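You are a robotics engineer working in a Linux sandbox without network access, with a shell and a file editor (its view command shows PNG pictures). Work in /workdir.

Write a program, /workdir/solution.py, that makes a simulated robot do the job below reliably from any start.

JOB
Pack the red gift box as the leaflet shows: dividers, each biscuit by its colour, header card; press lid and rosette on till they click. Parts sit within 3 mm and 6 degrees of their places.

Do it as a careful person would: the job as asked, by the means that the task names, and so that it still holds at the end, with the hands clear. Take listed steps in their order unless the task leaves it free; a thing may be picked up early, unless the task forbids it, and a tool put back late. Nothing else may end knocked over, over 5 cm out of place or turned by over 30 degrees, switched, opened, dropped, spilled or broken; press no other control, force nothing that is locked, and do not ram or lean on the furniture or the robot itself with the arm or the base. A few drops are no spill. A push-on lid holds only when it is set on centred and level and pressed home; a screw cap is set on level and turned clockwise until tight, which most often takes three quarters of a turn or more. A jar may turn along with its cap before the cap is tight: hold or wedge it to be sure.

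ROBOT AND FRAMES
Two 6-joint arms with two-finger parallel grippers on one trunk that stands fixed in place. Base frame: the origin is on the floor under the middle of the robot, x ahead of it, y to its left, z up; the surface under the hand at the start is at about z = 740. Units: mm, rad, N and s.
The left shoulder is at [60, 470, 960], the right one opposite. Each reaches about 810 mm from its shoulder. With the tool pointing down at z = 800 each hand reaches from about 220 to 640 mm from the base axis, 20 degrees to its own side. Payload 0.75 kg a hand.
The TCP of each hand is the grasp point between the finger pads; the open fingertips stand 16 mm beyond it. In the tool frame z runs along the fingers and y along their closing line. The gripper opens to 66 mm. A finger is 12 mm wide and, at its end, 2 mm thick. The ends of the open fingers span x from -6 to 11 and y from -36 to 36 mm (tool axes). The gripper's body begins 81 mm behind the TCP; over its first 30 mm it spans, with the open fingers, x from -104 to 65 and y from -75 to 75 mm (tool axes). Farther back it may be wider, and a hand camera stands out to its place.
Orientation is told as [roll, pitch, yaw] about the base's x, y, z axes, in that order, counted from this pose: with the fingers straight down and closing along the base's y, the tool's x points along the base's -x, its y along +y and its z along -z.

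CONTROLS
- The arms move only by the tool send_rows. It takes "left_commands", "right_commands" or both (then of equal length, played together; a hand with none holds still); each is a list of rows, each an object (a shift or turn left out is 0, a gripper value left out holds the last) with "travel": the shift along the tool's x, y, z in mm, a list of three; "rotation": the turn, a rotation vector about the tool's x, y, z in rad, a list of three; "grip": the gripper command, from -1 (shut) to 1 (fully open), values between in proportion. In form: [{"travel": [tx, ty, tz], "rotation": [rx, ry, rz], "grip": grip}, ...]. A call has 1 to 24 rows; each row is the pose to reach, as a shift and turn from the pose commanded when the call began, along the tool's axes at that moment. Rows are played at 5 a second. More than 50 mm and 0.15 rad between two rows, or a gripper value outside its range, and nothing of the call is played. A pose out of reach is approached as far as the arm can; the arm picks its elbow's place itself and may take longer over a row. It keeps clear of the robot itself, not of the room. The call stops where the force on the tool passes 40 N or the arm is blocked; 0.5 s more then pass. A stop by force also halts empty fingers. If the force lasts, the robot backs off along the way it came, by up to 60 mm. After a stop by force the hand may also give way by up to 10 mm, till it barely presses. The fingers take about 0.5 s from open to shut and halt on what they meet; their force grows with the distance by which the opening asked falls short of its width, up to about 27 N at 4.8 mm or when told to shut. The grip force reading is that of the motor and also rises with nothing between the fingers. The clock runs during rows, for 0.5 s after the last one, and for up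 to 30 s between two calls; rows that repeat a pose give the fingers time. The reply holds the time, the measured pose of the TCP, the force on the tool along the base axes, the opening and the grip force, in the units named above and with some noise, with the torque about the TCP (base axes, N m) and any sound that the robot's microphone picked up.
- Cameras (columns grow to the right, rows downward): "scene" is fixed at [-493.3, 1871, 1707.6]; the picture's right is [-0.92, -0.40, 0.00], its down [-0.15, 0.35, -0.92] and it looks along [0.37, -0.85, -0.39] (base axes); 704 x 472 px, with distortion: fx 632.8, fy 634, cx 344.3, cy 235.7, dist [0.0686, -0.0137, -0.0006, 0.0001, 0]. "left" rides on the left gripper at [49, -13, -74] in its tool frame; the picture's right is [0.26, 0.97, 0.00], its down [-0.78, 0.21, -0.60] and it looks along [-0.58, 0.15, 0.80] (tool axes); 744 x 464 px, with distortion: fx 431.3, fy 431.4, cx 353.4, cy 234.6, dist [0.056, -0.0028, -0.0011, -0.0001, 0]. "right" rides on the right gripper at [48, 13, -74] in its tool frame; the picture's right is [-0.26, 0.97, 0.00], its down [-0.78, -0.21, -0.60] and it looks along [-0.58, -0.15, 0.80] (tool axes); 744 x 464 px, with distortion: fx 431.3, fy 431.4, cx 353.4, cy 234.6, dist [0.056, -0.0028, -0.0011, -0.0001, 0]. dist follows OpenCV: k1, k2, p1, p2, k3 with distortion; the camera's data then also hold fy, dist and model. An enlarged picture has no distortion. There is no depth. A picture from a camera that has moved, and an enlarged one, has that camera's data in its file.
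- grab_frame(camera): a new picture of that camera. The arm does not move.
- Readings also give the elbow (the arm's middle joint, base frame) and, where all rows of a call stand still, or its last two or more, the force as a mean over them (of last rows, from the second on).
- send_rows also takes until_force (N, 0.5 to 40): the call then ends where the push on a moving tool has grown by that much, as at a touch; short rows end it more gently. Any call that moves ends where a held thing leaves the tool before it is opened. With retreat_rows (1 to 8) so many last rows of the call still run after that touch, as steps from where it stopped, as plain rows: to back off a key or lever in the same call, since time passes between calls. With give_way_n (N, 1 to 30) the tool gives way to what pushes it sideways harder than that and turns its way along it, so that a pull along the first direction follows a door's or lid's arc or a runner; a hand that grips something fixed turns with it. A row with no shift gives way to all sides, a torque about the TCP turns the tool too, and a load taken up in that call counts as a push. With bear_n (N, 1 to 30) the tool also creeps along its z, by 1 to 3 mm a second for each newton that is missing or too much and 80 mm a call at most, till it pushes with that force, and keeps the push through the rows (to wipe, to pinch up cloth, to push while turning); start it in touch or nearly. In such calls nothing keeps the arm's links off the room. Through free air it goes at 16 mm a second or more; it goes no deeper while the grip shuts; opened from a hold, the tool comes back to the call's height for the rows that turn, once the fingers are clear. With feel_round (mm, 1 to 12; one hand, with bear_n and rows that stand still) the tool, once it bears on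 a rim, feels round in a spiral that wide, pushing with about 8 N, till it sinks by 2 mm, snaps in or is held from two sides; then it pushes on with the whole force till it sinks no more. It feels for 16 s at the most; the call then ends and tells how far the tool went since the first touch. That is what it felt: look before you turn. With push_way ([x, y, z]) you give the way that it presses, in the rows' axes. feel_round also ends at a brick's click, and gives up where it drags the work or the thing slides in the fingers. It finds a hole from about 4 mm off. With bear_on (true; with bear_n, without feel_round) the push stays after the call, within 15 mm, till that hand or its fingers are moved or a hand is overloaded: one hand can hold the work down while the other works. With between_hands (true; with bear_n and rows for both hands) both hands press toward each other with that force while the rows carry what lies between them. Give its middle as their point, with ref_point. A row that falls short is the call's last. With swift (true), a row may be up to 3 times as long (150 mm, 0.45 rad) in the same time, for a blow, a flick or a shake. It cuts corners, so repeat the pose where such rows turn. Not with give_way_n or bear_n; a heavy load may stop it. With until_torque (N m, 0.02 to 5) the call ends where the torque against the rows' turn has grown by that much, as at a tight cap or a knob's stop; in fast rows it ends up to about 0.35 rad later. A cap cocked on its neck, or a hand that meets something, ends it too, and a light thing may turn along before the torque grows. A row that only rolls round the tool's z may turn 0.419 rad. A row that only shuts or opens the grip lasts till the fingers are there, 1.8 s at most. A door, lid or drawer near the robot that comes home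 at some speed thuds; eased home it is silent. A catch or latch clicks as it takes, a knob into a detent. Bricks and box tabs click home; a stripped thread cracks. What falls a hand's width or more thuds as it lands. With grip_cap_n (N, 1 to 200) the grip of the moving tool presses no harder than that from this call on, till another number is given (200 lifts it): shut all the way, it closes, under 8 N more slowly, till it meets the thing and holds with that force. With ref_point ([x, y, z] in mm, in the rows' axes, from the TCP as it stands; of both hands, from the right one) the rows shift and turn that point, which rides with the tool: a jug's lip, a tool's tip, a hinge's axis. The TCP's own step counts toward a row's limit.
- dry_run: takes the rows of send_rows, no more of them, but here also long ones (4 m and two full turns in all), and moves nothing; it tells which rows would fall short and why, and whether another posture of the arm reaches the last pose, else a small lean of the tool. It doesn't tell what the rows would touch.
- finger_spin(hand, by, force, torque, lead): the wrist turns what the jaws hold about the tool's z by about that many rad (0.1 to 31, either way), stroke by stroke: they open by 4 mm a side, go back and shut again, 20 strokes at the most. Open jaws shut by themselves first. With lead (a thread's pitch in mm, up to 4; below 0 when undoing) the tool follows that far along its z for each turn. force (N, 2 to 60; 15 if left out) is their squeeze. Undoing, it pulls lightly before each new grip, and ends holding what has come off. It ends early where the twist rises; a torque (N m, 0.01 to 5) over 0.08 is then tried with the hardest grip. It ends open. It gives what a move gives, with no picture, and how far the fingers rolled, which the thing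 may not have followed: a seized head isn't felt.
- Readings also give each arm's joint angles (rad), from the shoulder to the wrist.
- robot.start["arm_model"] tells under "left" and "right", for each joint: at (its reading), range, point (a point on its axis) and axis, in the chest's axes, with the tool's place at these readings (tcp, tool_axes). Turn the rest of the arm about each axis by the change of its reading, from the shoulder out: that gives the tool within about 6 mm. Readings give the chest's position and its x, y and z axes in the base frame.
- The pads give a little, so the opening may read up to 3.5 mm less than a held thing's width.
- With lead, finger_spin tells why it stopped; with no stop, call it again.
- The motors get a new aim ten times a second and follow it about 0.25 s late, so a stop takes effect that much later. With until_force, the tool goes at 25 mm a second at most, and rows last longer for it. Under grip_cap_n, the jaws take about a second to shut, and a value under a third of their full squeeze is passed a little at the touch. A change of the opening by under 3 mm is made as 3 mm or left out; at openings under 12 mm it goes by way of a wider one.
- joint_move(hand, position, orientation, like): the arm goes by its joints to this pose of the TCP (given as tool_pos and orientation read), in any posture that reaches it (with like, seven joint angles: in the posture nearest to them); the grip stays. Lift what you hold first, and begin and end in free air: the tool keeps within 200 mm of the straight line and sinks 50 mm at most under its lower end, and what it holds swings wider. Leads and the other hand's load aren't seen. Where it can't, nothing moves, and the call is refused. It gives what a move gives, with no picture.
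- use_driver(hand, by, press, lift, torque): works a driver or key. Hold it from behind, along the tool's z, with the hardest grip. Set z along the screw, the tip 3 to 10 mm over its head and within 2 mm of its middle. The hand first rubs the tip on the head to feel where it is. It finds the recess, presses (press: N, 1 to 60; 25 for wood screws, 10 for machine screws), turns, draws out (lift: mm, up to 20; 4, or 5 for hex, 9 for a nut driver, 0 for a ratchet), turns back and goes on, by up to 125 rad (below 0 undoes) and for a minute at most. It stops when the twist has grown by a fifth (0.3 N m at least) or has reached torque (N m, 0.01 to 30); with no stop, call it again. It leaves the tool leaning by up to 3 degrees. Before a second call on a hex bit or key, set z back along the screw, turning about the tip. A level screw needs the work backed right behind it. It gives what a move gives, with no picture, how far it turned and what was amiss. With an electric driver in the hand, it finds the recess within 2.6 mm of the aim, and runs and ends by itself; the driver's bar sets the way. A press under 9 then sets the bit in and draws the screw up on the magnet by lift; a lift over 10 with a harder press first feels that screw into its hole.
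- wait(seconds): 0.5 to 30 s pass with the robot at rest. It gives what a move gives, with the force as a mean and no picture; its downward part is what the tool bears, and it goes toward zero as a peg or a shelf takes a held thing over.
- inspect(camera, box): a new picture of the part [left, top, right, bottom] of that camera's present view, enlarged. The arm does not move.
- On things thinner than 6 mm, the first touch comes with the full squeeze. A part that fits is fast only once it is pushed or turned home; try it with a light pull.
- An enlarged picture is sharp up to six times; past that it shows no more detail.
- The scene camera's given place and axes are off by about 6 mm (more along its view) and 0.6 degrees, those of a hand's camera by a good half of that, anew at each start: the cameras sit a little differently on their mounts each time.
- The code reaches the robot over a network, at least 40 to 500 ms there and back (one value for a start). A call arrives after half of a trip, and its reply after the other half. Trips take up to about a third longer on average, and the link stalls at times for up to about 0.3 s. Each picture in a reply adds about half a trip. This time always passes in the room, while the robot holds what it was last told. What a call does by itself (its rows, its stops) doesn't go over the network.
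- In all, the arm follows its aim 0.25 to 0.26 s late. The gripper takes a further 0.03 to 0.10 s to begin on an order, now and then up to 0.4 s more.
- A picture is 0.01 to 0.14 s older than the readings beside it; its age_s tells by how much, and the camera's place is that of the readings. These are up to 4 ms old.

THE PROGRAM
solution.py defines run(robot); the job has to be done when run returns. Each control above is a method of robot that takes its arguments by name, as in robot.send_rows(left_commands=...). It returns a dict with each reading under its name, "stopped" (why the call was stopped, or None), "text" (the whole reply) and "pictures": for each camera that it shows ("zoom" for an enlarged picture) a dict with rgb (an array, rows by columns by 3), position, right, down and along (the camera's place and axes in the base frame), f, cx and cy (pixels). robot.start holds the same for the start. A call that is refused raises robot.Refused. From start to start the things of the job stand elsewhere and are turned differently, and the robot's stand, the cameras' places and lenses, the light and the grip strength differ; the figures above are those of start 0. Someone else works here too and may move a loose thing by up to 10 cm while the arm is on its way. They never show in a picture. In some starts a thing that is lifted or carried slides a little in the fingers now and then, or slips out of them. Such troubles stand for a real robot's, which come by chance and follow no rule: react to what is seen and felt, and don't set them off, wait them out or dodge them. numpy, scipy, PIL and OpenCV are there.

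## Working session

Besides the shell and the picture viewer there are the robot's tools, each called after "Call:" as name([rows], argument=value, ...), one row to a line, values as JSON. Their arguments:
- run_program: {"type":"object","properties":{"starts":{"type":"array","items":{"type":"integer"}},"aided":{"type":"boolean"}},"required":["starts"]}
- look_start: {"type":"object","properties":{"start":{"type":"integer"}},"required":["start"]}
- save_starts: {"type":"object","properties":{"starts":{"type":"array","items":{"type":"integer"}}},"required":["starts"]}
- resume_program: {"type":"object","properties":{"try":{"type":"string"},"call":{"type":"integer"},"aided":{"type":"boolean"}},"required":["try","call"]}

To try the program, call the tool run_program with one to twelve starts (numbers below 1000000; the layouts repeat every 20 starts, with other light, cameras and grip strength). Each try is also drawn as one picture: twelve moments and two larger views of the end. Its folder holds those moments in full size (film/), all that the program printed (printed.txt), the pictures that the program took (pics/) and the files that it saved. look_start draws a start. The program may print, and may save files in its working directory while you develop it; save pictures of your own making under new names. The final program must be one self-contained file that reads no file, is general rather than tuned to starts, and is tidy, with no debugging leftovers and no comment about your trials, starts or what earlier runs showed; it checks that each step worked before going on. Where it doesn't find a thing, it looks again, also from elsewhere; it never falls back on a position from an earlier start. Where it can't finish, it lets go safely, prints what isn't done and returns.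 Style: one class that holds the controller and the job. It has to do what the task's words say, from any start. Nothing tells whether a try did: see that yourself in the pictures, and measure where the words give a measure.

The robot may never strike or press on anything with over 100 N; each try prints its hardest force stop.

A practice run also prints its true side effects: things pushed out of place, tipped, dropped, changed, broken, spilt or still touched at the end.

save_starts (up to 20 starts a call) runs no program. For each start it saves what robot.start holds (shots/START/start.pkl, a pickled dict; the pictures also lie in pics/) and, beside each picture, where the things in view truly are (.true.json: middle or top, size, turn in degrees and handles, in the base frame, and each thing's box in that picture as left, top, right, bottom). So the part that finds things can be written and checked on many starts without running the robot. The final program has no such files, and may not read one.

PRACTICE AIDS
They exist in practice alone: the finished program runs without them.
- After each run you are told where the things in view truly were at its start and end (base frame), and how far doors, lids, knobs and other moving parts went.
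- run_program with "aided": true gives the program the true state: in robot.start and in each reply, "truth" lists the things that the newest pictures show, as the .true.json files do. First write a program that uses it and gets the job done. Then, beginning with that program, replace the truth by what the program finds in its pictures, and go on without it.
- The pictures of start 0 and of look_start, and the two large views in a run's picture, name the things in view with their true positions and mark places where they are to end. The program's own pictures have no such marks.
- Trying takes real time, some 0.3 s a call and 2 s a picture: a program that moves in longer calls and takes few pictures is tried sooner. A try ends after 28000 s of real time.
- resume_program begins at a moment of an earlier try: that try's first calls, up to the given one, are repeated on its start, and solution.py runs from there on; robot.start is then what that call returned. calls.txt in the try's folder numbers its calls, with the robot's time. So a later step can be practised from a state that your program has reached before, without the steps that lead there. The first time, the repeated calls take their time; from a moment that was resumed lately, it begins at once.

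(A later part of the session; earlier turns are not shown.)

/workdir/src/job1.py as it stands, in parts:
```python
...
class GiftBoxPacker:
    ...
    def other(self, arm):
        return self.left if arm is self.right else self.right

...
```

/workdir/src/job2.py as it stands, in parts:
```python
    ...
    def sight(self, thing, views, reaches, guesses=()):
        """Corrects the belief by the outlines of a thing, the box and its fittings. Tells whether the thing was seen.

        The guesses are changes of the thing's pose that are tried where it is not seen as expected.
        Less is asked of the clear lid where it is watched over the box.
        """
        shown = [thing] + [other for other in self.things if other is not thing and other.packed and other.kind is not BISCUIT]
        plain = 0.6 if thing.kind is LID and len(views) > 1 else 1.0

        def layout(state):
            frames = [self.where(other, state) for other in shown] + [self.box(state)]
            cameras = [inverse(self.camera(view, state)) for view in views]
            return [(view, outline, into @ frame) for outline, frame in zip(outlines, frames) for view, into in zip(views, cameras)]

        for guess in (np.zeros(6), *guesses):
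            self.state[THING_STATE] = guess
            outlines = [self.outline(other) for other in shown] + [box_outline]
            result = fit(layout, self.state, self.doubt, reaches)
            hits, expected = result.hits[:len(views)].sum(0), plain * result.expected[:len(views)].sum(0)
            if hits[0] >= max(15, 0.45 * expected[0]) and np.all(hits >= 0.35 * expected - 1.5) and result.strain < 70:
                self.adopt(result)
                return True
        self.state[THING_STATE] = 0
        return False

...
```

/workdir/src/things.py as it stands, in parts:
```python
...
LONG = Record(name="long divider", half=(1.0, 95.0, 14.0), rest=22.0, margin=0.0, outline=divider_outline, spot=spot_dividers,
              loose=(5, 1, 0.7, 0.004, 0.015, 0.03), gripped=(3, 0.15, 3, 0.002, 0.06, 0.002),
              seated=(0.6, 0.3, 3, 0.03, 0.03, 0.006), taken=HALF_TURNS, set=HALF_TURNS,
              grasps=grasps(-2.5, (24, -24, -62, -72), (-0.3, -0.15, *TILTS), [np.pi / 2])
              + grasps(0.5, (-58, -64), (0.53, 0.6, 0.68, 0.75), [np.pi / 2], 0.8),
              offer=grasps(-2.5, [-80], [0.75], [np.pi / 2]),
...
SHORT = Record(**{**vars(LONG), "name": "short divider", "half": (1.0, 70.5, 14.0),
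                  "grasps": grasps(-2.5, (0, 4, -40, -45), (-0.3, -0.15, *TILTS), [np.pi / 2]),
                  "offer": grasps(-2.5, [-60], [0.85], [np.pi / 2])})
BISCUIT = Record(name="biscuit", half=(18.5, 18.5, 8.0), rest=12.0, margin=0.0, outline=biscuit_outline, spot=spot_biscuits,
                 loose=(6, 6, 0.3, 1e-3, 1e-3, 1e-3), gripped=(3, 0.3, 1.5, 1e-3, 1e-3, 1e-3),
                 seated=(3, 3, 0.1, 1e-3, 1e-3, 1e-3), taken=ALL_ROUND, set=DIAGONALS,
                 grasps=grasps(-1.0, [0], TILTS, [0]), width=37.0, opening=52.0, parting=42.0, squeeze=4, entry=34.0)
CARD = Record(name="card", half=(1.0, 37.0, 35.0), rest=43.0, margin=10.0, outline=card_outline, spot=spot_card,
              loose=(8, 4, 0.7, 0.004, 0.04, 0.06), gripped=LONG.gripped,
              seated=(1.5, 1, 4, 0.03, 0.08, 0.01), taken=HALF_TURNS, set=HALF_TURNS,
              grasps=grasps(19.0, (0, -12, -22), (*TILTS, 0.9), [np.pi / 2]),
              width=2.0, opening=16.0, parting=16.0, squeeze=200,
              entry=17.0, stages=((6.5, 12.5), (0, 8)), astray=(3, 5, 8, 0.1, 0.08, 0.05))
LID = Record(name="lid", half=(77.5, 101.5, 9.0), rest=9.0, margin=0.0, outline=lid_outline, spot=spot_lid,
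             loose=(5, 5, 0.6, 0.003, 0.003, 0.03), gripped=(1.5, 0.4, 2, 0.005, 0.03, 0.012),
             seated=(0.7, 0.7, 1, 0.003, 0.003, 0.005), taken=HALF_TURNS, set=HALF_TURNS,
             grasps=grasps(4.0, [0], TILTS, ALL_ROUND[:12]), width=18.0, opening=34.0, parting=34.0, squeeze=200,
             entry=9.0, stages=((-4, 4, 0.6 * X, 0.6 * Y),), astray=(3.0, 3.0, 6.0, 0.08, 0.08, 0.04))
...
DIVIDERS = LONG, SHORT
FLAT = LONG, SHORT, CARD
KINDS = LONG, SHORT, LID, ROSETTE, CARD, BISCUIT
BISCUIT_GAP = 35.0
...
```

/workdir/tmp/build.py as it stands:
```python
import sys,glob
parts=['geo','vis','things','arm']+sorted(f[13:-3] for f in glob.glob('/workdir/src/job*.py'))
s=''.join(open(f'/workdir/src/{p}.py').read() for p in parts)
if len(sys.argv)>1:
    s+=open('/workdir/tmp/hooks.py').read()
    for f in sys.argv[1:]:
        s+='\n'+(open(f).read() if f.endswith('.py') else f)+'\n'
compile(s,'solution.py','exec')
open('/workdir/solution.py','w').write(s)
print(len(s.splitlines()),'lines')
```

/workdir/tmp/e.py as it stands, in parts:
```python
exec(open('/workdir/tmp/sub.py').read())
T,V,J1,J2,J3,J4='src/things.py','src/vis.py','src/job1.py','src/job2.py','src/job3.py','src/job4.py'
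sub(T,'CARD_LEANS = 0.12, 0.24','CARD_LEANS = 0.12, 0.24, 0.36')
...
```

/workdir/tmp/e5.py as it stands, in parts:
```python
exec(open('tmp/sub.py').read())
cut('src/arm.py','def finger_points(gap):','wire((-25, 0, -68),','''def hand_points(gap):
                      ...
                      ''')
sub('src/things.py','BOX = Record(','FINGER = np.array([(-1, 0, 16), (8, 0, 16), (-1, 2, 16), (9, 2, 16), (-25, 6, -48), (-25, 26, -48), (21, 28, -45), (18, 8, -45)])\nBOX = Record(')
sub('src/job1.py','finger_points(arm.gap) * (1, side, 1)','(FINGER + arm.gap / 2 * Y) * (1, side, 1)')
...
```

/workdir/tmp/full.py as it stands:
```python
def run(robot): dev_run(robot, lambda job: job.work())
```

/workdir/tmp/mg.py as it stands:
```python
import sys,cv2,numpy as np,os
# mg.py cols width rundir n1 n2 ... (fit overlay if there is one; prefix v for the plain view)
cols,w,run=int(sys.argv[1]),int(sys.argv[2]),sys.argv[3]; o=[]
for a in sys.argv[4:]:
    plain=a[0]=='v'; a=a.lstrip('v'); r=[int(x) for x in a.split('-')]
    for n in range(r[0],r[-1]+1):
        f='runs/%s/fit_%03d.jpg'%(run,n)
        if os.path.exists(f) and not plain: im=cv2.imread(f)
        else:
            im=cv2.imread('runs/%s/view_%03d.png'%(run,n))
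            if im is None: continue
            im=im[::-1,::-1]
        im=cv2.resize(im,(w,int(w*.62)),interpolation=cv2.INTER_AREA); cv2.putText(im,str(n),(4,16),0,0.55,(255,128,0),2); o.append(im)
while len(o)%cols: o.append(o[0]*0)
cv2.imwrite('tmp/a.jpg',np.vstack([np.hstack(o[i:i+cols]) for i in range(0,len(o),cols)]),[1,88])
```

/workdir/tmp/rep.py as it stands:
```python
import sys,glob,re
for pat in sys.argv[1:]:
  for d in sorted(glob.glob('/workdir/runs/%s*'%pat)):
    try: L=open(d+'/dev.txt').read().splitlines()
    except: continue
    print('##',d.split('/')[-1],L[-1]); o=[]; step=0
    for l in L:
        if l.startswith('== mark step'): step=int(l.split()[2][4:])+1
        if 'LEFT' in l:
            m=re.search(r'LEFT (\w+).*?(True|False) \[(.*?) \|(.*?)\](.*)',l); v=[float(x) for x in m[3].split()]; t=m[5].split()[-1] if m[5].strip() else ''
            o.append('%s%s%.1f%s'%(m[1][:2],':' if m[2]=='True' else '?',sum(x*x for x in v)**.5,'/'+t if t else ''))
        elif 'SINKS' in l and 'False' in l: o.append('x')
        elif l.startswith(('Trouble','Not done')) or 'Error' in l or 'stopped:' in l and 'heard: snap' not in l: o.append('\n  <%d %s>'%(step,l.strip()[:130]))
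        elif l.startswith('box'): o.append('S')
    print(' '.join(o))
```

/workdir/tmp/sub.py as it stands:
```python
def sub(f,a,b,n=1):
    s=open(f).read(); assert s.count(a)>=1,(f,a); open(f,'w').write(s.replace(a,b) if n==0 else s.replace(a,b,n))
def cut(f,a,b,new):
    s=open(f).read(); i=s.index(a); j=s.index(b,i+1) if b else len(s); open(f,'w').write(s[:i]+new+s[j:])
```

```bash
cd /workdir && sed -n '/PICK lid/,$p' runs/042_start42/dev.txt | cut -c1-200 | head -60
```

```text
PICK lid None right cost 1.9 at [ 618.87 -262.93]  to [ 0.   0.  37.5] offset 0.0 tilt 0.45 call 98 view 41
   sight True v41 85/110 rest 0/0 s16 67% in box [174.1 -312.7 8.2 | -0.4 0.2 -28.6] 
   slide True [-0.6 -0.9 -0.4 | -0.1 0.4 -0.1] [-3. -0.  0.] gap 34.0 call 102
   settle 0 True [-0.6 -0.9 -0.4 | -0.1 0.4 -0.1]
   slide True [1.2 0.1 2.3 | 0.0 -0.2 -0.1] [5. 1. 1.] gap 34.0 call 103
   settle 7 False [1.8 0.7 1.7 | 0.1 -0.1 -0.1]
   slide True [-2.3 -0.5 -9.1 | -0.3 0.8 -0.0] [ 1. -0. -1.] gap 16.6 call 112
   slide True [0.0 -2.4 -7.0 | -0.6 0.3 -0.1] [ -6. -10.  -2.] gap 16.6 call 117
   sight True v42 145/239 rest 182/287 s26 55% in box [0.6 -3.6 52.0 | 0.1 0.5 -1.0] in hand [3.1 0.3 -2.2 | 0.2 -0.3 1.1]
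   slide True [0.2 -2.0 -3.7 | -0.4 0.4 -0.1] [-10. -14.  -1.] gap 16.6 call 120
   settle 5 True [-0.6 -0.1 -1.9 | 0.1 0.1 -0.1]
   sight True v44 153/245 rest 169/273 s7 57% in box [-0.3 0.4 47.2 | 0.2 0.0 -0.2] in hand [2.9 0.2 -1.5 | 0.5 -0.5 1.3]
   settle 3 True [0.1 -0.1 -1.6 | 0.2 -0.1 0.2]
   slide True [2.9 0.4 4.7 | 0.2 -0.2 -0.3] [-3. -4.  2.] gap 16.6 call 132
   sight True v46 132/233 rest 155/259 s12 47% in box [3.2 0.3 38.2 | 1.7 -0.7 0.5] in hand [2.8 0.2 -1.7 | -0.4 -2.1 1.0]
   SINKS -4 False height 0.7
   slide True [-0.1 0.6 -1.1 | 0.1 0.0 -0.1] [ 7. 10. -1.] gap 16.6 call 135
   sight True v48 120/251 rest 203/291 s9 35% in box [3.5 0.8 56.2 | 1.6 -0.1 -1.0] in hand [2.7 0.2 -1.5 | -0.1 -1.7 2.3]
   slide True [1.1 -0.4 -1.5 | 0.0 0.2 -0.3] [ 0. -1. -1.] gap 16.6 call 138
   settle 2 True [-0.7 0.9 -0.9 | -0.1 -0.1 0.1]
   sight True v50 120/230 rest 185/274 s8 40% in box [-0.2 0.9 48.6 | 0.1 -0.3 1.2] in hand [2.7 0.2 -1.4 | -0.3 -2.0 1.3]
   settle 7 True [-0.7 0.2 -2.5 | 0.1 -0.3 -0.1]
   slide True [2.8 0.3 4.6 | 0.4 -0.1 -0.5] [ -7. -11.   1.] gap 16.6 call 151
   sight True v52 129/237 rest 159/264 s7 44% in box [3.5 0.0 38.1 | 1.4 -0.9 0.3] in hand [2.6 0.2 -1.3 | -0.5 -3.6 0.9]
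   SINKS -4 False height 0.6
   slide True [0.1 -0.3 -1.6 | -0.1 -0.1 -0.1] [-0.  1. -2.] gap 16.6 call 154
   sight True v54 119/246 rest 205/289 s9 36% in box [3.9 0.1 55.7 | 1.3 -0.4 -1.1] in hand [2.7 0.3 -1.6 | -0.4 -3.2 2.1]
   slide True [0.2 -0.5 -1.7 | -0.2 -0.2 -0.1] [ 1.  1. -1.] gap 16.6 call 157
   settle 0 True [0.2 -0.5 -1.7 | -0.2 -0.2 -0.1]
   sight True v56 129/233 rest 176/268 s7 47% in box [0.5 -0.4 47.8 | 0.2 0.1 0.6] in hand [2.6 0.2 -1.4 | -0.9 -3.3 1.7]
   settle 1 True [0.1 -0.2 -2.0 | 0.3 -0.1 -0.0]
   slide True [3.2 0.2 5.0 | 0.6 -0.4 -0.7] [13. 17.  4.] gap 16.6 call 162
   sight True v58 116/232 rest 166/260 s10 39% in box [3.1 0.2 38.8 | 2.0 -0.8 -1.0] in hand [2.5 0.3 -1.6 | -1.4 -4.7 2.2]
   SINKS -4 False height 1.3
   slide True [-0.3 -0.5 -1.0 | 0.0 0.0 0.0] [ 4.  6. -1.] gap 16.6 call 165
   sight True v60 130/242 rest 209/288 s4 46% in box [2.8 -0.1 56.6 | 1.3 -0.1 -1.1] in hand [2.6 0.3 -1.5 | -1.4 -3.9 2.3]
   slide True [-1.2 -1.1 -0.7 | -0.2 0.2 -0.1] [ -9. -15.  -2.] gap 16.6 call 168
   settle 1 True [-0.2 -0.2 0.0 | 0.2 -0.1 -0.1]
   sight True v62 114/237 rest 189/274 s4 36% in box [0.1 -0.1 49.7 | 0.2 -0.6 0.8] in hand [2.6 0.2 -1.4 | -1.4 -4.3 1.3]
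   settle 2 True [-0.3 -0.2 -2.4 | 0.2 -0.3 0.1]
   slide True [3.1 0.2 5.6 | 0.5 -0.3 -0.5] [6. 8. 4.] gap 16.6 call 175
   sight True v64 110/230 rest 161/260 s5 33% in box [3.2 0.4 39.4 | 1.8 -1.7 -0.9] in hand [2.6 0.3 -2.0 | -1.3 -6.3 1.6]
   SINKS -4 False height 1.9
   slide True [0.3 0.8 -2.1 | 0.0 -0.1 0.1] [11. 17. -1.] gap 16.6 call 178
   sight True v66 117/238 rest 206/286 s9 39% in box [3.6 1.3 56.4 | 1.0 -1.0 -0.7] in hand [2.6 0.3 -1.9 | -1.2 -5.4 1.4]
   slide True [0.7 -0.7 -0.4 | -0.2 -0.1 -0.3] [-1. -4. -2.] gap 16.6 call 181
   settle 0 True [0.7 -0.7 -0.4 | -0.2 -0.1 -0.3]
   sight True v68 119/229 rest 176/269 s5 42% in box [1.0 -0.8 48.8 | 0.0 0.3 0.0] in hand [2.6 0.3 -1.8 | -1.6 -5.3 1.4]
   settle 1 True [0.2 -0.1 -0.6 | 0.0 0.2 -0.0]
   slide True [1.6 -0.6 8.2 | 0.2 -0.3 -0.3] [-15. -23.   0.] gap 16.6 call 186
   sight True v70 125/231 rest 162/256 s6 44% in box [1.5 0.5 41.9 | 1.7 -1.6 -0.4] in hand [2.4 0.2 -1.6 | -1.6 -7.4 1.2]
   slide True [3.3 0.1 8.1 | 0.6 -0.3 -0.7] [2. 3. 3.] gap 17.0 call 190
   sight True v72 106/219 rest 160/264 s6 35% in box [2.9 0.4 39.0 | 1.8 -1.6 -0.0] in hand [2.5 0.3 -1.9 | -1.8 -7.2 0.8]
   SINKS -4 True height 1.5
   call 193 send_rows stopped: None | right joints allow a turn about the tool's z of: [2.793, -3.142] heard: snap
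   PRESS 1 [-12. -17.  15.]
   sight True v74 155/231 rest 229/339 s35 63% in box [2.6 -0.2 37.6 | 0.1 -0.1 0.0] 
   LEFT lid True [2.6 -0.2 0.1 | 0.1 -0.1 0.0] 
== mark step18 call 199 t 332 view 76 cpu 23
calls 199 views 76 cpu 23
```

```bash
cd /workdir && python tmp/mg.py 2 744 042_start38 v42 v43 v44 v45 44 45
```

```text
(no output)
```

View /workdir/tmp/a.jpg

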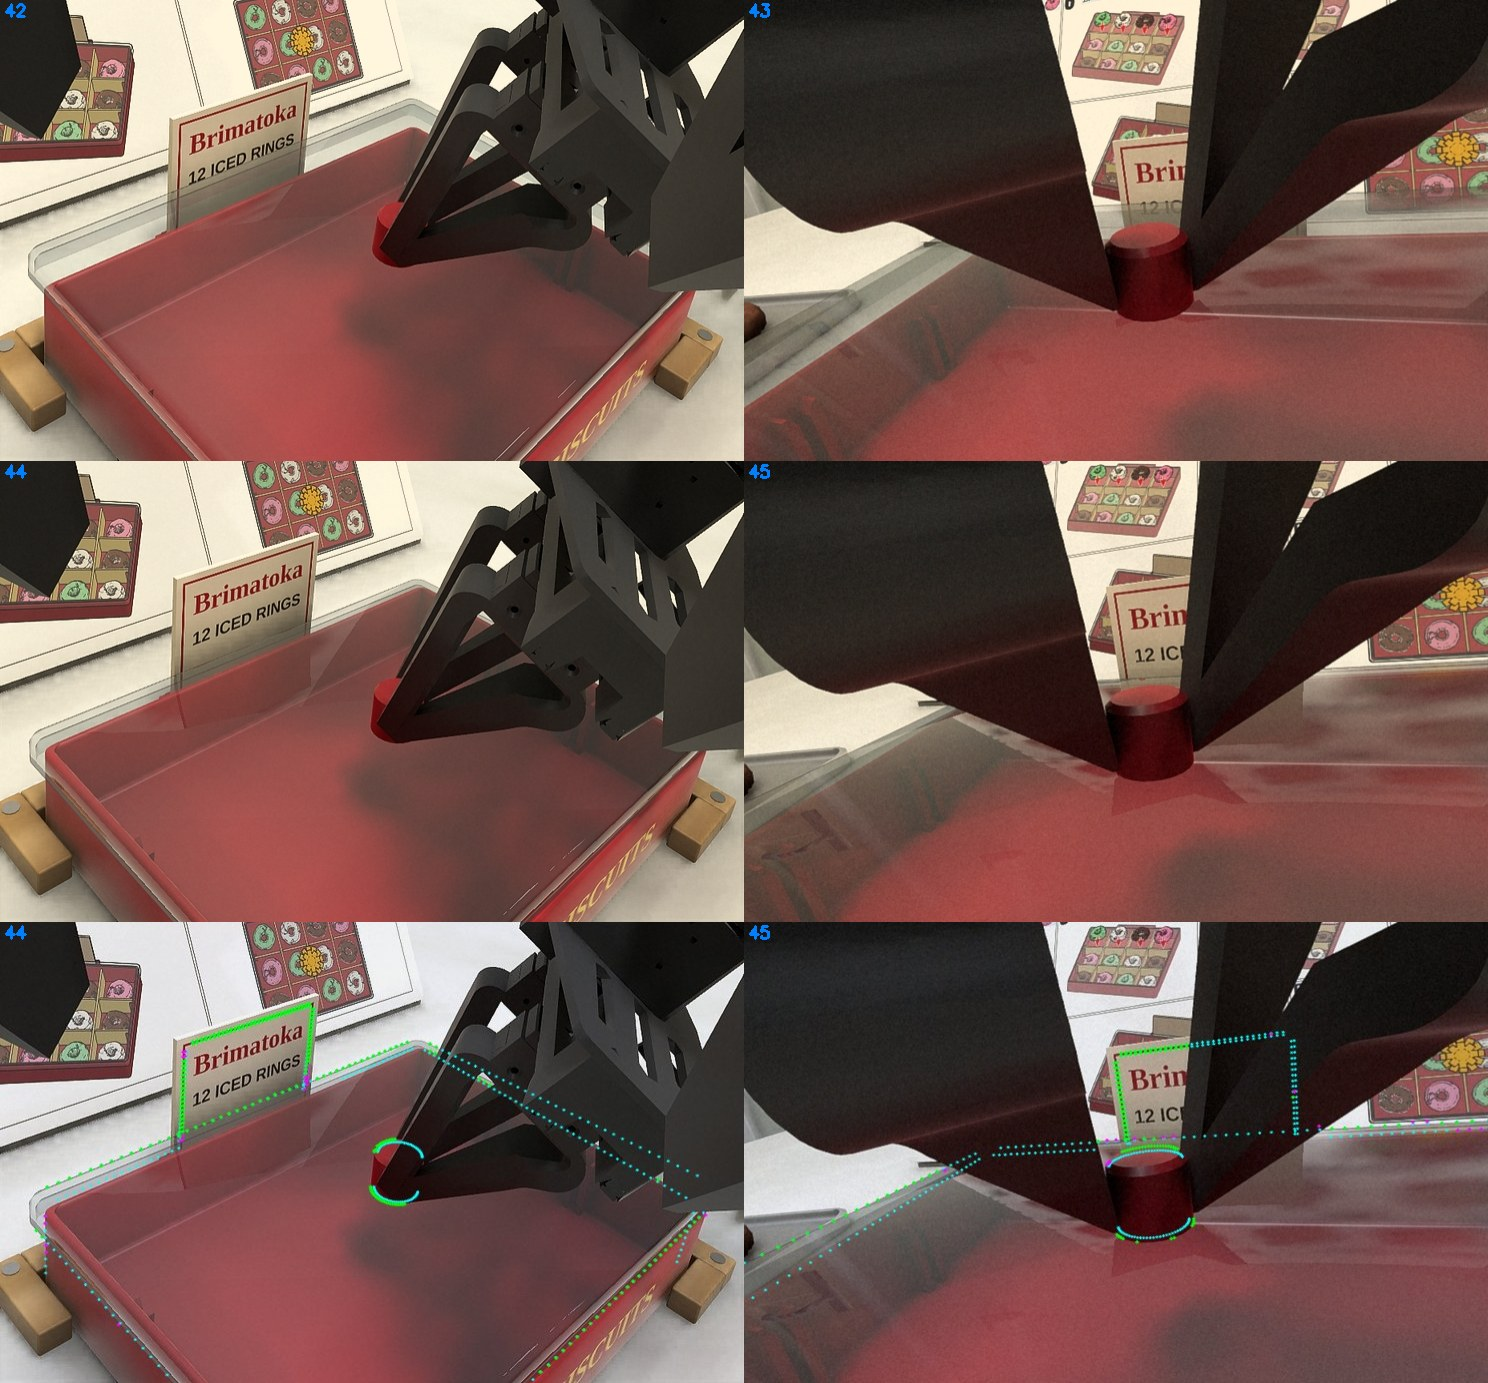

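```bash
cd /workdir && python - <<'E'
exec(open('tmp/sub.py').read())
sub('src/job2.py','''        shown = [thing] + [other for other in self.things if other is not thing and other.packed and other.kind is not BISCUIT]
''','''        shown = [thing] + [other for other in self.things if other is not thing and other.packed and other.kind in FITTINGS]
''')
sub('src/things.py','''FLAT = LONG, SHORT, CARD
''','''FITTINGS = LONG, SHORT, LID
FLAT = LONG, SHORT, CARD
''')
E
python tmp/build.py tmp/full.py
```

```text
2167 lines
```

Call:
run_program(starts=[38,42,47,54,52,66,45,49], aided=true)

```text
start 38: the program ran to its end; ended at 1929 s after 962 calls; force stops 1, the hardest at 40 N; side effects: none; picture: runs/043_start38/film.png
truly, at the start (base frame, mm): long divider middle [464.0, -250.0, 762.0], turned -90.0 degrees; long divider middle [496.0, -250.0, 762.0], turned -90.0 degrees; short divider middle [368.0, -250.0, 762.0], turned -90.0 degrees; short divider middle [400.0, -250.0, 762.0], turned -90.0 degrees; short divider middle [432.0, -250.0, 762.0], turned -90.0 degrees; iced biscuit middle [483.0, 343.0, 752.0], turned -128.0 degrees; iced biscuit middle [441.0, 201.0, 752.0], turned -33.0 degrees; iced biscuit middle [427.0, 266.0, 752.0], turned -16.0 degrees; iced biscuit middle [405.0, 400.0, 752.0], turned 45.0 degrees; iced biscuit middle [496.0, 280.0, 752.0], turned 37.0 degrees; iced biscuit middle [471.0, 408.0, 752.0], turned 174.0 degrees; iced biscuit middle [417.0, 331.0, 752.0], turned -35.0 degrees; iced biscuit middle [559.0, 289.0, 752.0], turned -82.0 degrees; iced biscuit middle [550.0, 353.0, 752.0], turned 138.0 degrees; iced biscuit middle [504.0, 210.0, 752.0], turned -103.0 degrees; iced biscuit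 middle [570.0, 222.0, 752.0], turned -110.0 degrees
truly, at the end (base frame, mm): long divider middle [518.0, -4.0, 758.0], turned -90.0 degrees; long divider middle [566.0, -4.0, 758.0], turned -90.0 degrees; short divider middle [542.0, 44.0, 758.0], turned -180.0 degrees; short divider middle [542.0, -51.0, 758.0], turned -180.0 degrees; short divider middle [542.0, -4.0, 758.0], turned -180.0 degrees; iced biscuit middle [494.0, 67.0, 752.0], turned -157.0 degrees; iced biscuit middle [542.0, 67.0, 752.0], turned -33.0 degrees; iced biscuit middle [542.0, 20.0, 752.0], turned 44.0 degrees; iced biscuit middle [590.0, 20.0, 752.0], turned 135.0 degrees; iced biscuit middle [494.0, 20.0, 752.0], turned 22.0 degrees; iced biscuit middle [590.0, 69.0, 752.0], turned -142.0 degrees; iced biscuit middle [542.0, -27.0, 752.0], turned 55.0 degrees; iced biscuit middle [543.0, -77.0, 752.0], turned -83.0 degrees; iced biscuit middle [493.0, -29.0, 752.0], turned 108.0 degrees; iced biscuit middle [494.0, -76.0, 752.0], turned -44.0 degrees; iced biscuit middle [591.0, -28.0, 752.0], turned -65.0 degrees

start 42: the program ran to its end; ended at 1450 s after 793 calls; force stops 0; side effects: none; picture: runs/043_start42/film.png
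truly, at the start (base frame, mm): long divider middle [364.0, -200.0, 762.0], turned -90.0 degrees; long divider middle [396.0, -200.0, 762.0], turned -90.0 degrees; short divider middle [268.0, -200.0, 762.0], turned -90.0 degrees; short divider middle [300.0, -200.0, 762.0], turned -90.0 degrees; short divider middle [332.0, -200.0, 762.0], turned -90.0 degrees; iced biscuit middle [372.0, 402.0, 752.0], turned -127.0 degrees; iced biscuit middle [331.0, 259.0, 752.0], turned -32.0 degrees; iced biscuit middle [317.0, 324.0, 752.0], turned -16.0 degrees; iced biscuit middle [293.0, 458.0, 752.0], turned 46.0 degrees; iced biscuit middle [386.0, 338.0, 752.0], turned 37.0 degrees; iced biscuit middle [360.0, 467.0, 752.0], turned 174.0 degrees; iced biscuit middle [307.0, 389.0, 752.0], turned -34.0 degrees; iced biscuit middle [449.0, 349.0, 752.0], turned -81.0 degrees; iced biscuit middle [439.0, 412.0, 752.0], turned 138.0 degrees; iced biscuit middle [394.0, 268.0, 752.0], turned -102.0 degrees; iced biscuit middle [461.0, 281.0, 752.0], turned -110.0 degrees
truly, at the end (base frame, mm): long divider middle [416.0, 45.0, 758.0], turned -90.0 degrees; long divider middle [465.0, 45.0, 758.0], turned -90.0 degrees; short divider middle [440.0, -3.0, 758.0], turned -180.0 degrees; short divider middle [440.0, 93.0, 758.0], turned -180.0 degrees; short divider middle [441.0, 45.0, 758.0], turned -180.0 degrees; iced biscuit middle [394.0, 116.0, 752.0], turned -172.0 degrees; iced biscuit middle [393.0, 68.0, 752.0], turned -31.0 degrees; iced biscuit middle [441.0, 21.0, 752.0], turned 0.0 degrees; iced biscuit middle [441.0, 117.0, 752.0], turned 8.0 degrees; iced biscuit middle [441.0, 68.0, 752.0], turned 129.0 degrees; iced biscuit middle [490.0, 70.0,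 752.0], turned -65.0 degrees; iced biscuit middle [442.0, -28.0, 752.0], turned -111.0 degrees; iced biscuit middle [489.0, 119.0, 752.0], turned 108.0 degrees; iced biscuit middle [489.0, 22.0, 752.0], turned -124.0 degrees; iced biscuit middle [488.0, -27.0, 752.0], turned 145.0 degrees; header card middle [528.0, 46.0, 779.0], turned -90.0 degrees

start 47: the program ran to its end; ended at 1647 s after 781 calls; force stops 0; side effects: none; picture: runs/043_start47/film.png
truly, at the start (base frame, mm): long divider middle [414.0, -250.0, 762.0], turned -90.0 degrees; long divider middle [446.0, -250.0, 762.0], turned -90.0 degrees; short divider middle [318.0, -250.0, 762.0], turned -90.0 degrees; short divider middle [350.0, -250.0, 762.0], turned -90.0 degrees; short divider middle [382.0, -250.0, 762.0], turned -90.0 degrees; iced biscuit middle [501.0, 345.0, 752.0], turned -136.0 degrees; iced biscuit middle [440.0, 210.0, 752.0], turned -41.0 degrees; iced biscuit middle [436.0, 276.0, 752.0], turned -24.0 degrees; iced biscuit middle [431.0, 412.0, 752.0], turned 38.0 degrees; iced biscuit middle [506.0, 280.0, 752.0], turned 29.0 degrees; iced biscuit middle [498.0, 411.0, 752.0], turned 166.0 degrees; iced biscuit middle [435.0, 342.0, 752.0], turned -43.0 degrees; iced biscuit middle [569.0, 282.0, 752.0], turned -89.0 degrees; iced biscuit middle [569.0, 346.0, 752.0], turned 130.0 degrees; iced biscuit middle [504.0, 210.0, 752.0], turned -110.0 degrees; iced biscuit middle [572.0, 213.0, 752.0], turned -118.0 degrees
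truly, at the end (base frame, mm): long divider middle [466.0, -6.0, 758.0], turned -90.0 degrees; long divider middle [514.0, -6.0, 758.0], turned -90.0 degrees; short divider middle [490.0, 42.0, 758.0], turned -180.0 degrees; short divider middle [490.0, -53.0, 758.0], turned -180.0 degrees; short divider middle [490.0, -5.0, 758.0], turned 180.0 degrees; iced biscuit middle [443.0, 65.0, 752.0], turned -165.0 degrees; iced biscuit middle [443.0, 17.0, 752.0], turned -56.0 degrees; iced biscuit middle [442.0, -30.0, 752.0], turned -38.0 degrees; iced biscuit middle [538.0, 18.0, 752.0], turned 98.0 degrees; iced biscuit middle [490.0, 65.0, 752.0], turned 15.0 degrees; iced biscuit middle [490.0, 18.0, 752.0], turned 137.0 degrees; iced biscuit middle [489.0, -29.0, 752.0], turned 32.0 degrees; iced biscuit middle [537.0, -30.0, 752.0], turned -120.0 degrees; iced biscuit middle [538.0, 67.0, 752.0], turned 100.0 degrees; iced biscuit middle [442.0, -77.0, 752.0], turned -124.0 degrees; iced biscuit middle [491.0, -78.0, 752.0], turned -118.0 degrees

start 54: the program ran to its end; ended at 1695 s after 758 calls; force stops 0; side effects: none; picture: runs/043_start54/film.png
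truly, at the start (base frame, mm): long divider middle [414.0, -300.0, 762.0], turned -90.0 degrees; long divider middle [446.0, -300.0, 762.0], turned -90.0 degrees; short divider middle [318.0, -300.0, 762.0], turned -90.0 degrees; short divider middle [350.0, -300.0, 762.0], turned -90.0 degrees; short divider middle [382.0, -300.0, 762.0], turned -90.0 degrees; iced biscuit middle [496.0, 279.0, 752.0], turned -133.0 degrees; iced biscuit middle [442.0, 141.0, 752.0], turned -38.0 degrees; iced biscuit middle [435.0, 207.0, 752.0], turned -21.0 degrees; iced biscuit middle [423.0, 342.0, 752.0], turned 40.0 degrees; iced biscuit middle [504.0, 215.0, 752.0], turned 32.0 degrees; iced biscuit middle [490.0, 345.0, 752.0], turned 169.0 degrees; iced biscuit middle [430.0, 273.0, 752.0], turned -40.0 degrees; iced biscuit middle [567.0, 219.0, 752.0], turned -87.0 degrees; iced biscuit middle [564.0, 283.0, 752.0], turned 133.0 degrees; iced biscuit middle [506.0, 144.0, 752.0], turned -107.0 degrees; iced biscuit middle [573.0, 151.0, 752.0], turned -115.0 degrees
truly, at the end (base frame, mm): long divider middle [518.0, -55.0, 758.0], turned 90.0 degrees; long divider middle [469.0, -56.0, 758.0], turned -90.0 degrees; short divider middle [493.0, -8.0, 758.0], turned -180.0 degrees; short divider middle [493.0, -103.0, 758.0], turned 180.0 degrees; short divider middle [493.0, -56.0, 758.0], turned -180.0 degrees; iced biscuit middle [446.0, 16.0, 752.0], turned -149.0 degrees; iced biscuit middle [445.0, -33.0, 752.0], turned -38.0 degrees; iced biscuit middle [493.0, -32.0, 752.0], turned -22.0 degrees; iced biscuit middle [445.0, -127.0, 752.0], turned -5.0 degrees; iced biscuit middle [542.0, -128.0, 752.0], turned 1.0 degrees; iced biscuit middle [541.0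, 17.0, 752.0], turned 150.0 degrees; iced biscuit middle [540.0, -32.0, 752.0], turned 50.0 degrees; iced biscuit middle [493.0, -127.0, 752.0], turned -118.0 degrees; iced biscuit middle [444.0, -80.0, 752.0], turned 117.0 degrees; iced biscuit middle [493.0, -80.0, 752.0], turned -109.0 degrees; iced biscuit middle [540.0, -80.0, 752.0], turned -87.0 degrees

start 52: the program ran to its end; ended at 1849 s after 906 calls; force stops 0; side effects: none; picture: runs/043_start52/film.png
truly, at the start (base frame, mm): long divider middle [414.0, -400.0, 762.0], turned -90.0 degrees; long divider middle [446.0, -400.0, 762.0], turned -90.0 degrees; short divider middle [318.0, -400.0, 762.0], turned -90.0 degrees; short divider middle [350.0, -400.0, 762.0], turned -90.0 degrees; short divider middle [382.0, -400.0, 762.0], turned -90.0 degrees; iced biscuit middle [479.0, 212.0, 752.0], turned -153.0 degrees; iced biscuit middle [380.0, 102.0, 752.0], turned -58.0 degrees; iced biscuit middle [396.0, 166.0, 752.0], turned -41.0 degrees; iced biscuit middle [433.0, 297.0, 752.0], turned 20.0 degrees; iced biscuit middle [463.0, 149.0, 752.0], turned 12.0 degrees; iced biscuit middle [496.0, 276.0, 752.0], turned 149.0 degrees; iced biscuit middle [415.0, 229.0, 752.0], turned -60.0 degrees; iced biscuit middle [525.0, 131.0, 752.0], turned -107.0 degrees; iced biscuit middle [544.0, 192.0, 752.0], turned 112.0 degrees; iced biscuit middle [441.0, 82.0, 752.0], turned -128.0 degrees; iced biscuit middle [506.0, 64.0, 752.0], turned -136.0 degrees
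truly, at the end (base frame, mm): long divider middle [517.0, -154.0, 758.0], turned -90.0 degrees; long divider middle [469.0, -154.0, 758.0], turned -90.0 degrees; short divider middle [492.0, -106.0, 758.0], turned 180.0 degrees; short divider middle [493.0, -155.0, 758.0], turned 180.0 degrees; short divider middle [493.0, -202.0, 758.0], turned 180.0 degrees; iced biscuit middle [492.0, -227.0, 752.0], turned 161.0 degrees; iced biscuit middle [444.0, -129.0, 752.0], turned -73.0 degrees; iced biscuit middle [443.0, -177.0, 752.0], turned -71.0 degrees; iced biscuit middle [493.0, -178.0, 752.0], turned -26.0 degrees; iced biscuit middle [492.0, -82.0, 752.0], turned -19.0 degrees; iced biscuit middle [493.0, -131.0, 752.0], turned 119.0 degrees; iced biscuit middle [541.0, -131.0, 752.0], turned -105.0 degrees; iced biscuit middle [542.0, -178.0, 752.0], turned -150.0 degrees; iced biscuit middle [542.0, -83.0, 752.0], turned 66.0 degrees; iced biscuit middle [445.0, -226.0, 752.0], turned -143.0 degrees; iced biscuit middle [444.0, -82.0, 752.0], turned -136.0 degrees

start 66: the program ran to its end; ended at 1795 s after 939 calls; force stops 0; side effects: none; picture: runs/043_start66/film.png
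truly, at the start (base frame, mm): long divider middle [464.0, -300.0, 762.0], turned -90.0 degrees; long divider middle [496.0, -300.0, 762.0], turned -90.0 degrees; short divider middle [368.0, -300.0, 762.0], turned -90.0 degrees; short divider middle [400.0, -300.0, 762.0], turned -90.0 degrees; short divider middle [432.0, -300.0, 762.0], turned -90.0 degrees; iced biscuit middle [472.0, 256.0, 752.0], turned -147.0 degrees; iced biscuit middle [386.0, 135.0, 752.0], turned -52.0 degrees; iced biscuit middle [394.0, 200.0, 752.0], turned -35.0 degrees; iced biscuit middle [416.0, 335.0, 752.0], turned 27.0 degrees; iced biscuit middle [463.0, 191.0, 752.0], turned 18.0 degrees; iced biscuit middle [482.0, 321.0, 752.0], turned 155.0 degrees; iced biscuit middle [406.0, 266.0, 752.0], turned -54.0 degrees; iced biscuit middle [526.0, 180.0, 752.0], turned -101.0 degrees; iced biscuit middle [538.0, 244.0, 752.0], turned 119.0 degrees; iced biscuit middle [448.0, 122.0, 752.0], turned -121.0 degrees; iced biscuit middle [515.0, 112.0, 752.0], turned -129.0 degrees
truly, at the end (base frame, mm): long divider middle [518.0, -56.0, 758.0], turned -90.0 degrees; long divider middle [566.0, -56.0, 758.0], turned -90.0 degrees; short divider middle [541.0, -104.0, 758.0], turned 180.0 degrees; short divider middle [542.0, -55.0, 758.0], turned 180.0 degrees; short divider middle [542.0, -7.0, 758.0], turned 0.0 degrees; iced biscuit middle [495.0, 15.0, 752.0], turned -156.0 degrees; iced biscuit middle [589.0, -128.0, 752.0], turned -66.0 degrees; iced biscuit middle [493.0, -79.0, 752.0], turned -30.0 degrees; iced biscuit middle [494.0, -128.0, 752.0], turned 10.0 degrees; iced biscuit middle [541.0, 16.0, 752.0], turned 3.0 degrees; iced biscuit middle [590.0, 17.0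, 752.0], turned -130.0 degrees; iced biscuit middle [542.0, -80.0, 752.0], turned -68.0 degrees; iced biscuit middle [542.0, -127.0, 752.0], turned -71.0 degrees; iced biscuit middle [542.0, -32.0, 752.0], turned 164.0 degrees; iced biscuit middle [591.0, -32.0, 752.0], turned -121.0 degrees; iced biscuit middle [590.0, -80.0, 752.0], turned -114.0 degrees

start 45: the program ran to its end; ended at 2087 s after 915 calls; force stops 0; side effects: none; picture: runs/043_start45/film.png
truly, at the start (base frame, mm): long divider middle [364.0, -350.0, 762.0], turned -90.0 degrees; long divider middle [396.0, -350.0, 762.0], turned -90.0 degrees; short divider middle [268.0, -350.0, 762.0], turned -90.0 degrees; short divider middle [300.0, -350.0, 762.0], turned -90.0 degrees; short divider middle [332.0, -350.0, 762.0], turned -90.0 degrees; iced biscuit middle [404.0, 256.0, 752.0], turned -142.0 degrees; iced biscuit middle [329.0, 129.0, 752.0], turned -47.0 degrees; iced biscuit middle [332.0, 194.0, 752.0], turned -30.0 degrees; iced biscuit middle [342.0, 330.0, 752.0], turned 31.0 degrees; iced biscuit middle [401.0, 191.0, 752.0], turned 23.0 degrees; iced biscuit middle [408.0, 322.0, 752.0], turned 160.0 degrees; iced biscuit middle [338.0, 260.0, 752.0], turned -49.0 degrees; iced biscuit middle [465.0, 186.0, 752.0], turned -96.0 degrees; iced biscuit middle [472.0, 250.0, 752.0], turned 124.0 degrees; iced biscuit middle [392.0, 121.0, 752.0], turned -116.0 degrees; iced biscuit middle [460.0, 117.0, 752.0], turned -124.0 degrees
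truly, at the end (base frame, mm): long divider middle [467.0, -103.0, 758.0], turned -90.0 degrees; long divider middle [419.0, -104.0, 758.0], turned -90.0 degrees; short divider middle [443.0, -103.0, 758.0], turned -179.0 degrees; short divider middle [443.0, -55.0, 758.0], turned -180.0 degrees; short divider middle [443.0, -151.0, 758.0], turned -179.0 degrees; iced biscuit middle [396.0, -32.0, 752.0], turned -157.0 degrees; iced biscuit middle [395.0, -80.0, 752.0], turned -47.0 degrees; iced biscuit middle [491.0, -31.0, 752.0], turned -120.0 degrees; iced biscuit middle [395.0, -176.0, 752.0], turned -12.0 degrees; iced biscuit middle [492.0, -176.0, 752.0], turned 9.0 degrees; iced biscuit middle [395.0, -128.0, 752.0], turned 119.0 degrees; iced biscuit middle [491.0, -79.0, 752.0], turned -84.0 degrees; iced biscuit middle [444.0, -176.0, 752.0], turned -142.0 degrees; iced biscuit middle [443.0, -80.0, 752.0], turned 94.0 degrees; iced biscuit middle [443.0, -128.0, 752.0], turned 144.0 degrees; iced biscuit middle [491.0, -126.0, 752.0], turned -144.0 degrees

start 49: the program ran to its end; ended at 1401 s after 748 calls; force stops 0; side effects: none; picture: runs/043_start49/film.png
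truly, at the start (base frame, mm): long divider middle [364.0, -300.0, 762.0], turned -90.0 degrees; long divider middle [396.0, -300.0, 762.0], turned -90.0 degrees; short divider middle [268.0, -300.0, 762.0], turned -90.0 degrees; short divider middle [300.0, -300.0, 762.0], turned -90.0 degrees; short divider middle [332.0, -300.0, 762.0], turned -90.0 degrees; iced biscuit middle [391.0, 292.0, 752.0], turned -152.0 degrees; iced biscuit middle [294.0, 179.0, 752.0], turned -57.0 degrees; iced biscuit middle [309.0, 243.0, 752.0], turned -40.0 degrees; iced biscuit middle [342.0, 375.0, 752.0], turned 21.0 degrees; iced biscuit middle [377.0, 228.0, 752.0], turned 13.0 degrees; iced biscuit middle [406.0, 356.0, 752.0], turned 150.0 degrees; iced biscuit middle [326.0, 307.0, 752.0], turned -59.0 degrees; iced biscuit middle [438.0, 212.0, 752.0], turned -106.0 degrees; iced biscuit middle [456.0, 274.0, 752.0], turned 114.0 degrees; iced biscuit middle [355.0, 161.0, 752.0], turned -126.0 degrees; iced biscuit middle [421.0, 145.0, 752.0], turned -134.0 degrees
truly, at the end (base frame, mm): long divider middle [466.0, -56.0, 758.0], turned -90.0 degrees; long divider middle [417.0, -56.0, 758.0], turned -90.0 degrees; short divider middle [442.0, -103.0, 758.0], turned -180.0 degrees; short divider middle [441.0, -8.0, 758.0], turned 180.0 degrees; short divider middle [441.0, -56.0, 758.0], turned -180.0 degrees; iced biscuit middle [394.0, 16.0, 752.0], turned -167.0 degrees; iced biscuit middle [442.0, 16.0, 752.0], turned -32.0 degrees; iced biscuit middle [490.0, 17.0, 752.0], turned -9.0 degrees; iced biscuit middle [395.0, -128.0, 752.0], turned -23.0 degrees; iced biscuit middle [490.0, -129.0, 752.0], turned -2.0 degrees; iced biscuit middle [441.0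, -31.0, 752.0], turned 135.0 degrees; iced biscuit middle [489.0, -32.0, 752.0], turned 47.0 degrees; iced biscuit middle [442.0, -128.0, 752.0], turned -135.0 degrees; iced biscuit middle [392.0, -80.0, 752.0], turned 99.0 degrees; iced biscuit middle [442.0, -80.0, 752.0], turned -36.0 degrees; iced biscuit middle [491.0, -78.0, 752.0], turned -150.0 degrees
```

```bash
cd /workdir && python tmp/rep.py 043; for s in 38 42 47 54 52 66 45 49; do tail -2 runs/043_start$s/dev.txt | head -1; done
```

```text
## 043_start38 calls 962 views 297 cpu 279
S lo:0.2 lo:1.1 x x x sh:0.1/0.6 sh:0.9/0.8 sh:0.5/0.3 br:1.3/1.2 pi:0.8/0.8 gr:1.9/1.3 wh:4.0/6.4 pi:1.3/1.9 gr:0.3/0.8 wh:0.4/1.2 br:0.5/1.9 gr:1.0/1.1 wh:0.4/0.4 br:0.9/0.4 S pi:1.0/47.1 ca:1.9 li:0.7 ro:1.0 ro:3.3
## 043_start42 calls 793 views 249 cpu 108
S lo:1.1 lo:1.2 sh:1.1/0.1 
  <3 Trouble: the short divider is not where it was> S x sh:1.0/0.5 x sh:2.2/0.2 br:0.3/1.7 pi:1.0/1.2 gr:0.1/0.8 wh:0.9/0.5 pi:0.9/1.1 gr:0.2/0.1 wh:0.8/1.1 br:0.8/1.4 gr:0.9/1.8 wh:0.9/1.3 br:1.2/1.4 pi:0.7/46.7 ca:1.3 li:0.3 ro:2.6 ro:1.1
## 043_start45 calls 915 views 279 cpu 225
S S lo:0.1 lo:2.2 
  <2 Trouble: the short divider is not where it was> S 
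  <2 Trouble: the short divider is not where it was> S 
  <2 Trouble: the short divider is not where it was> S 
  <2 Trouble: the short divider is not where it was> S sh:1.5/0.8 
  <3 Trouble: the short divider is not where it was> S 
  <3 Trouble: the short divider is not where it was> S sh:2.8/0.7 sh:0.0/0.2 br:1.2/1.1 pi:1.3/0.1 gr:0.4/0.0 wh:1.6/0.3 pi:0.3/46.7 gr:0.7/0.0 wh:6.5/5.2 br:1.7/1.0 gr:0.7/0.8 wh:1.2/0.5 br:1.5/0.9 pi:1.1/0.6 ca:1.5 li:0.8 ro:4.4 ro:0.9
## 043_start47 calls 781 views 224 cpu 118
S lo:0.2 lo:0.1 sh:0.5/0.9 sh:2.6/0.8 sh:0.2/0.4 br:0.6/1.4 pi:2.0/1.7 gr:0.4/0.6 wh:1.1/1.7 pi:0.4/2.3 gr:0.5/0.8 wh:0.9/1.3 br:1.1/1.5 gr:1.1/0.3 wh:0.7/0.2 br:1.5/0.4 pi:0.8/47.8 ca:1.0 li:0.6 ro:1.3 ro:2.6
## 043_start49 calls 748 views 233 cpu 165
S lo:0.3 lo:0.3 sh:1.3/0.0 sh:1.5/0.8 sh:0.2/0.4 br:1.0/0.5 pi:0.7/48.2 gr:0.8/1.1 wh:2.5/1.4 pi:0.4/0.2 gr:1.2/1.4 wh:0.5/0.1 br:0.2/0.2 gr:0.9/0.9 wh:0.1/1.0 br:1.2/1.3 pi:0.2/1.3 ca:1.4 li:3.4 ro:1.3 ro:3.7
## 043_start52 calls 906 views 260 cpu 250
S S lo:0.3 lo:0.4 sh:1.6/0.5 sh:2.1/0.8 sh:0.9/0.9 br:0.9/0.7 pi:1.0/0.6 gr:1.6/1.5 wh:0.4/1.0 pi:0.6/0.8 gr:0.4/0.7 wh:1.8/0.6 br:1.1/1.4 gr:0.3/0.1 wh:0.7/0.4 br:0.8/0.9 pi:0.8/48.4 ca:0.3 li:0.9 ro:0.7 ro:1.0
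## 043_start54 calls 758 views 243 cpu 160
S lo:0.2 lo:0.4 sh:0.9/0.4 sh:1.2/0.5 x sh:1.0/0.7 br:1.3/0.8 pi:1.2/1.8 gr:1.2/1.0 wh:2.2/1.2 pi:0.3/48.0 gr:0.5/0.4 wh:1.6/0.6 br:2.0/1.5 gr:0.3/1.4 wh:1.0/1.7 br:1.9/0.7 pi:0.3/1.3 ca:1.1 li:0.4 ro:3.0 ro:1.1
## 043_start66 calls 939 views 266 cpu 308
S lo:0.2 x x lo:0.3 sh:0.3/0.6 sh:1.1/0.5 sh:0.9/0.7 br:1.6/1.5 pi:2.2/46.8 gr:0.5/0.9 wh:0.3/1.4 pi:2.0/1.5 gr:0.2/0.2 wh:0.3/0.3 br:1.1/0.4 gr:0.6/0.1 wh:1.2/1.2 br:1.2/0.8 pi:1.2/0.7 ca:0.3 li:0.4 ro:1.1 ro:3.6
The box is packed.
The box is packed.
The box is packed.
The box is packed.
The box is packed.
The box is packed.
The box is packed.
The box is packed.
```

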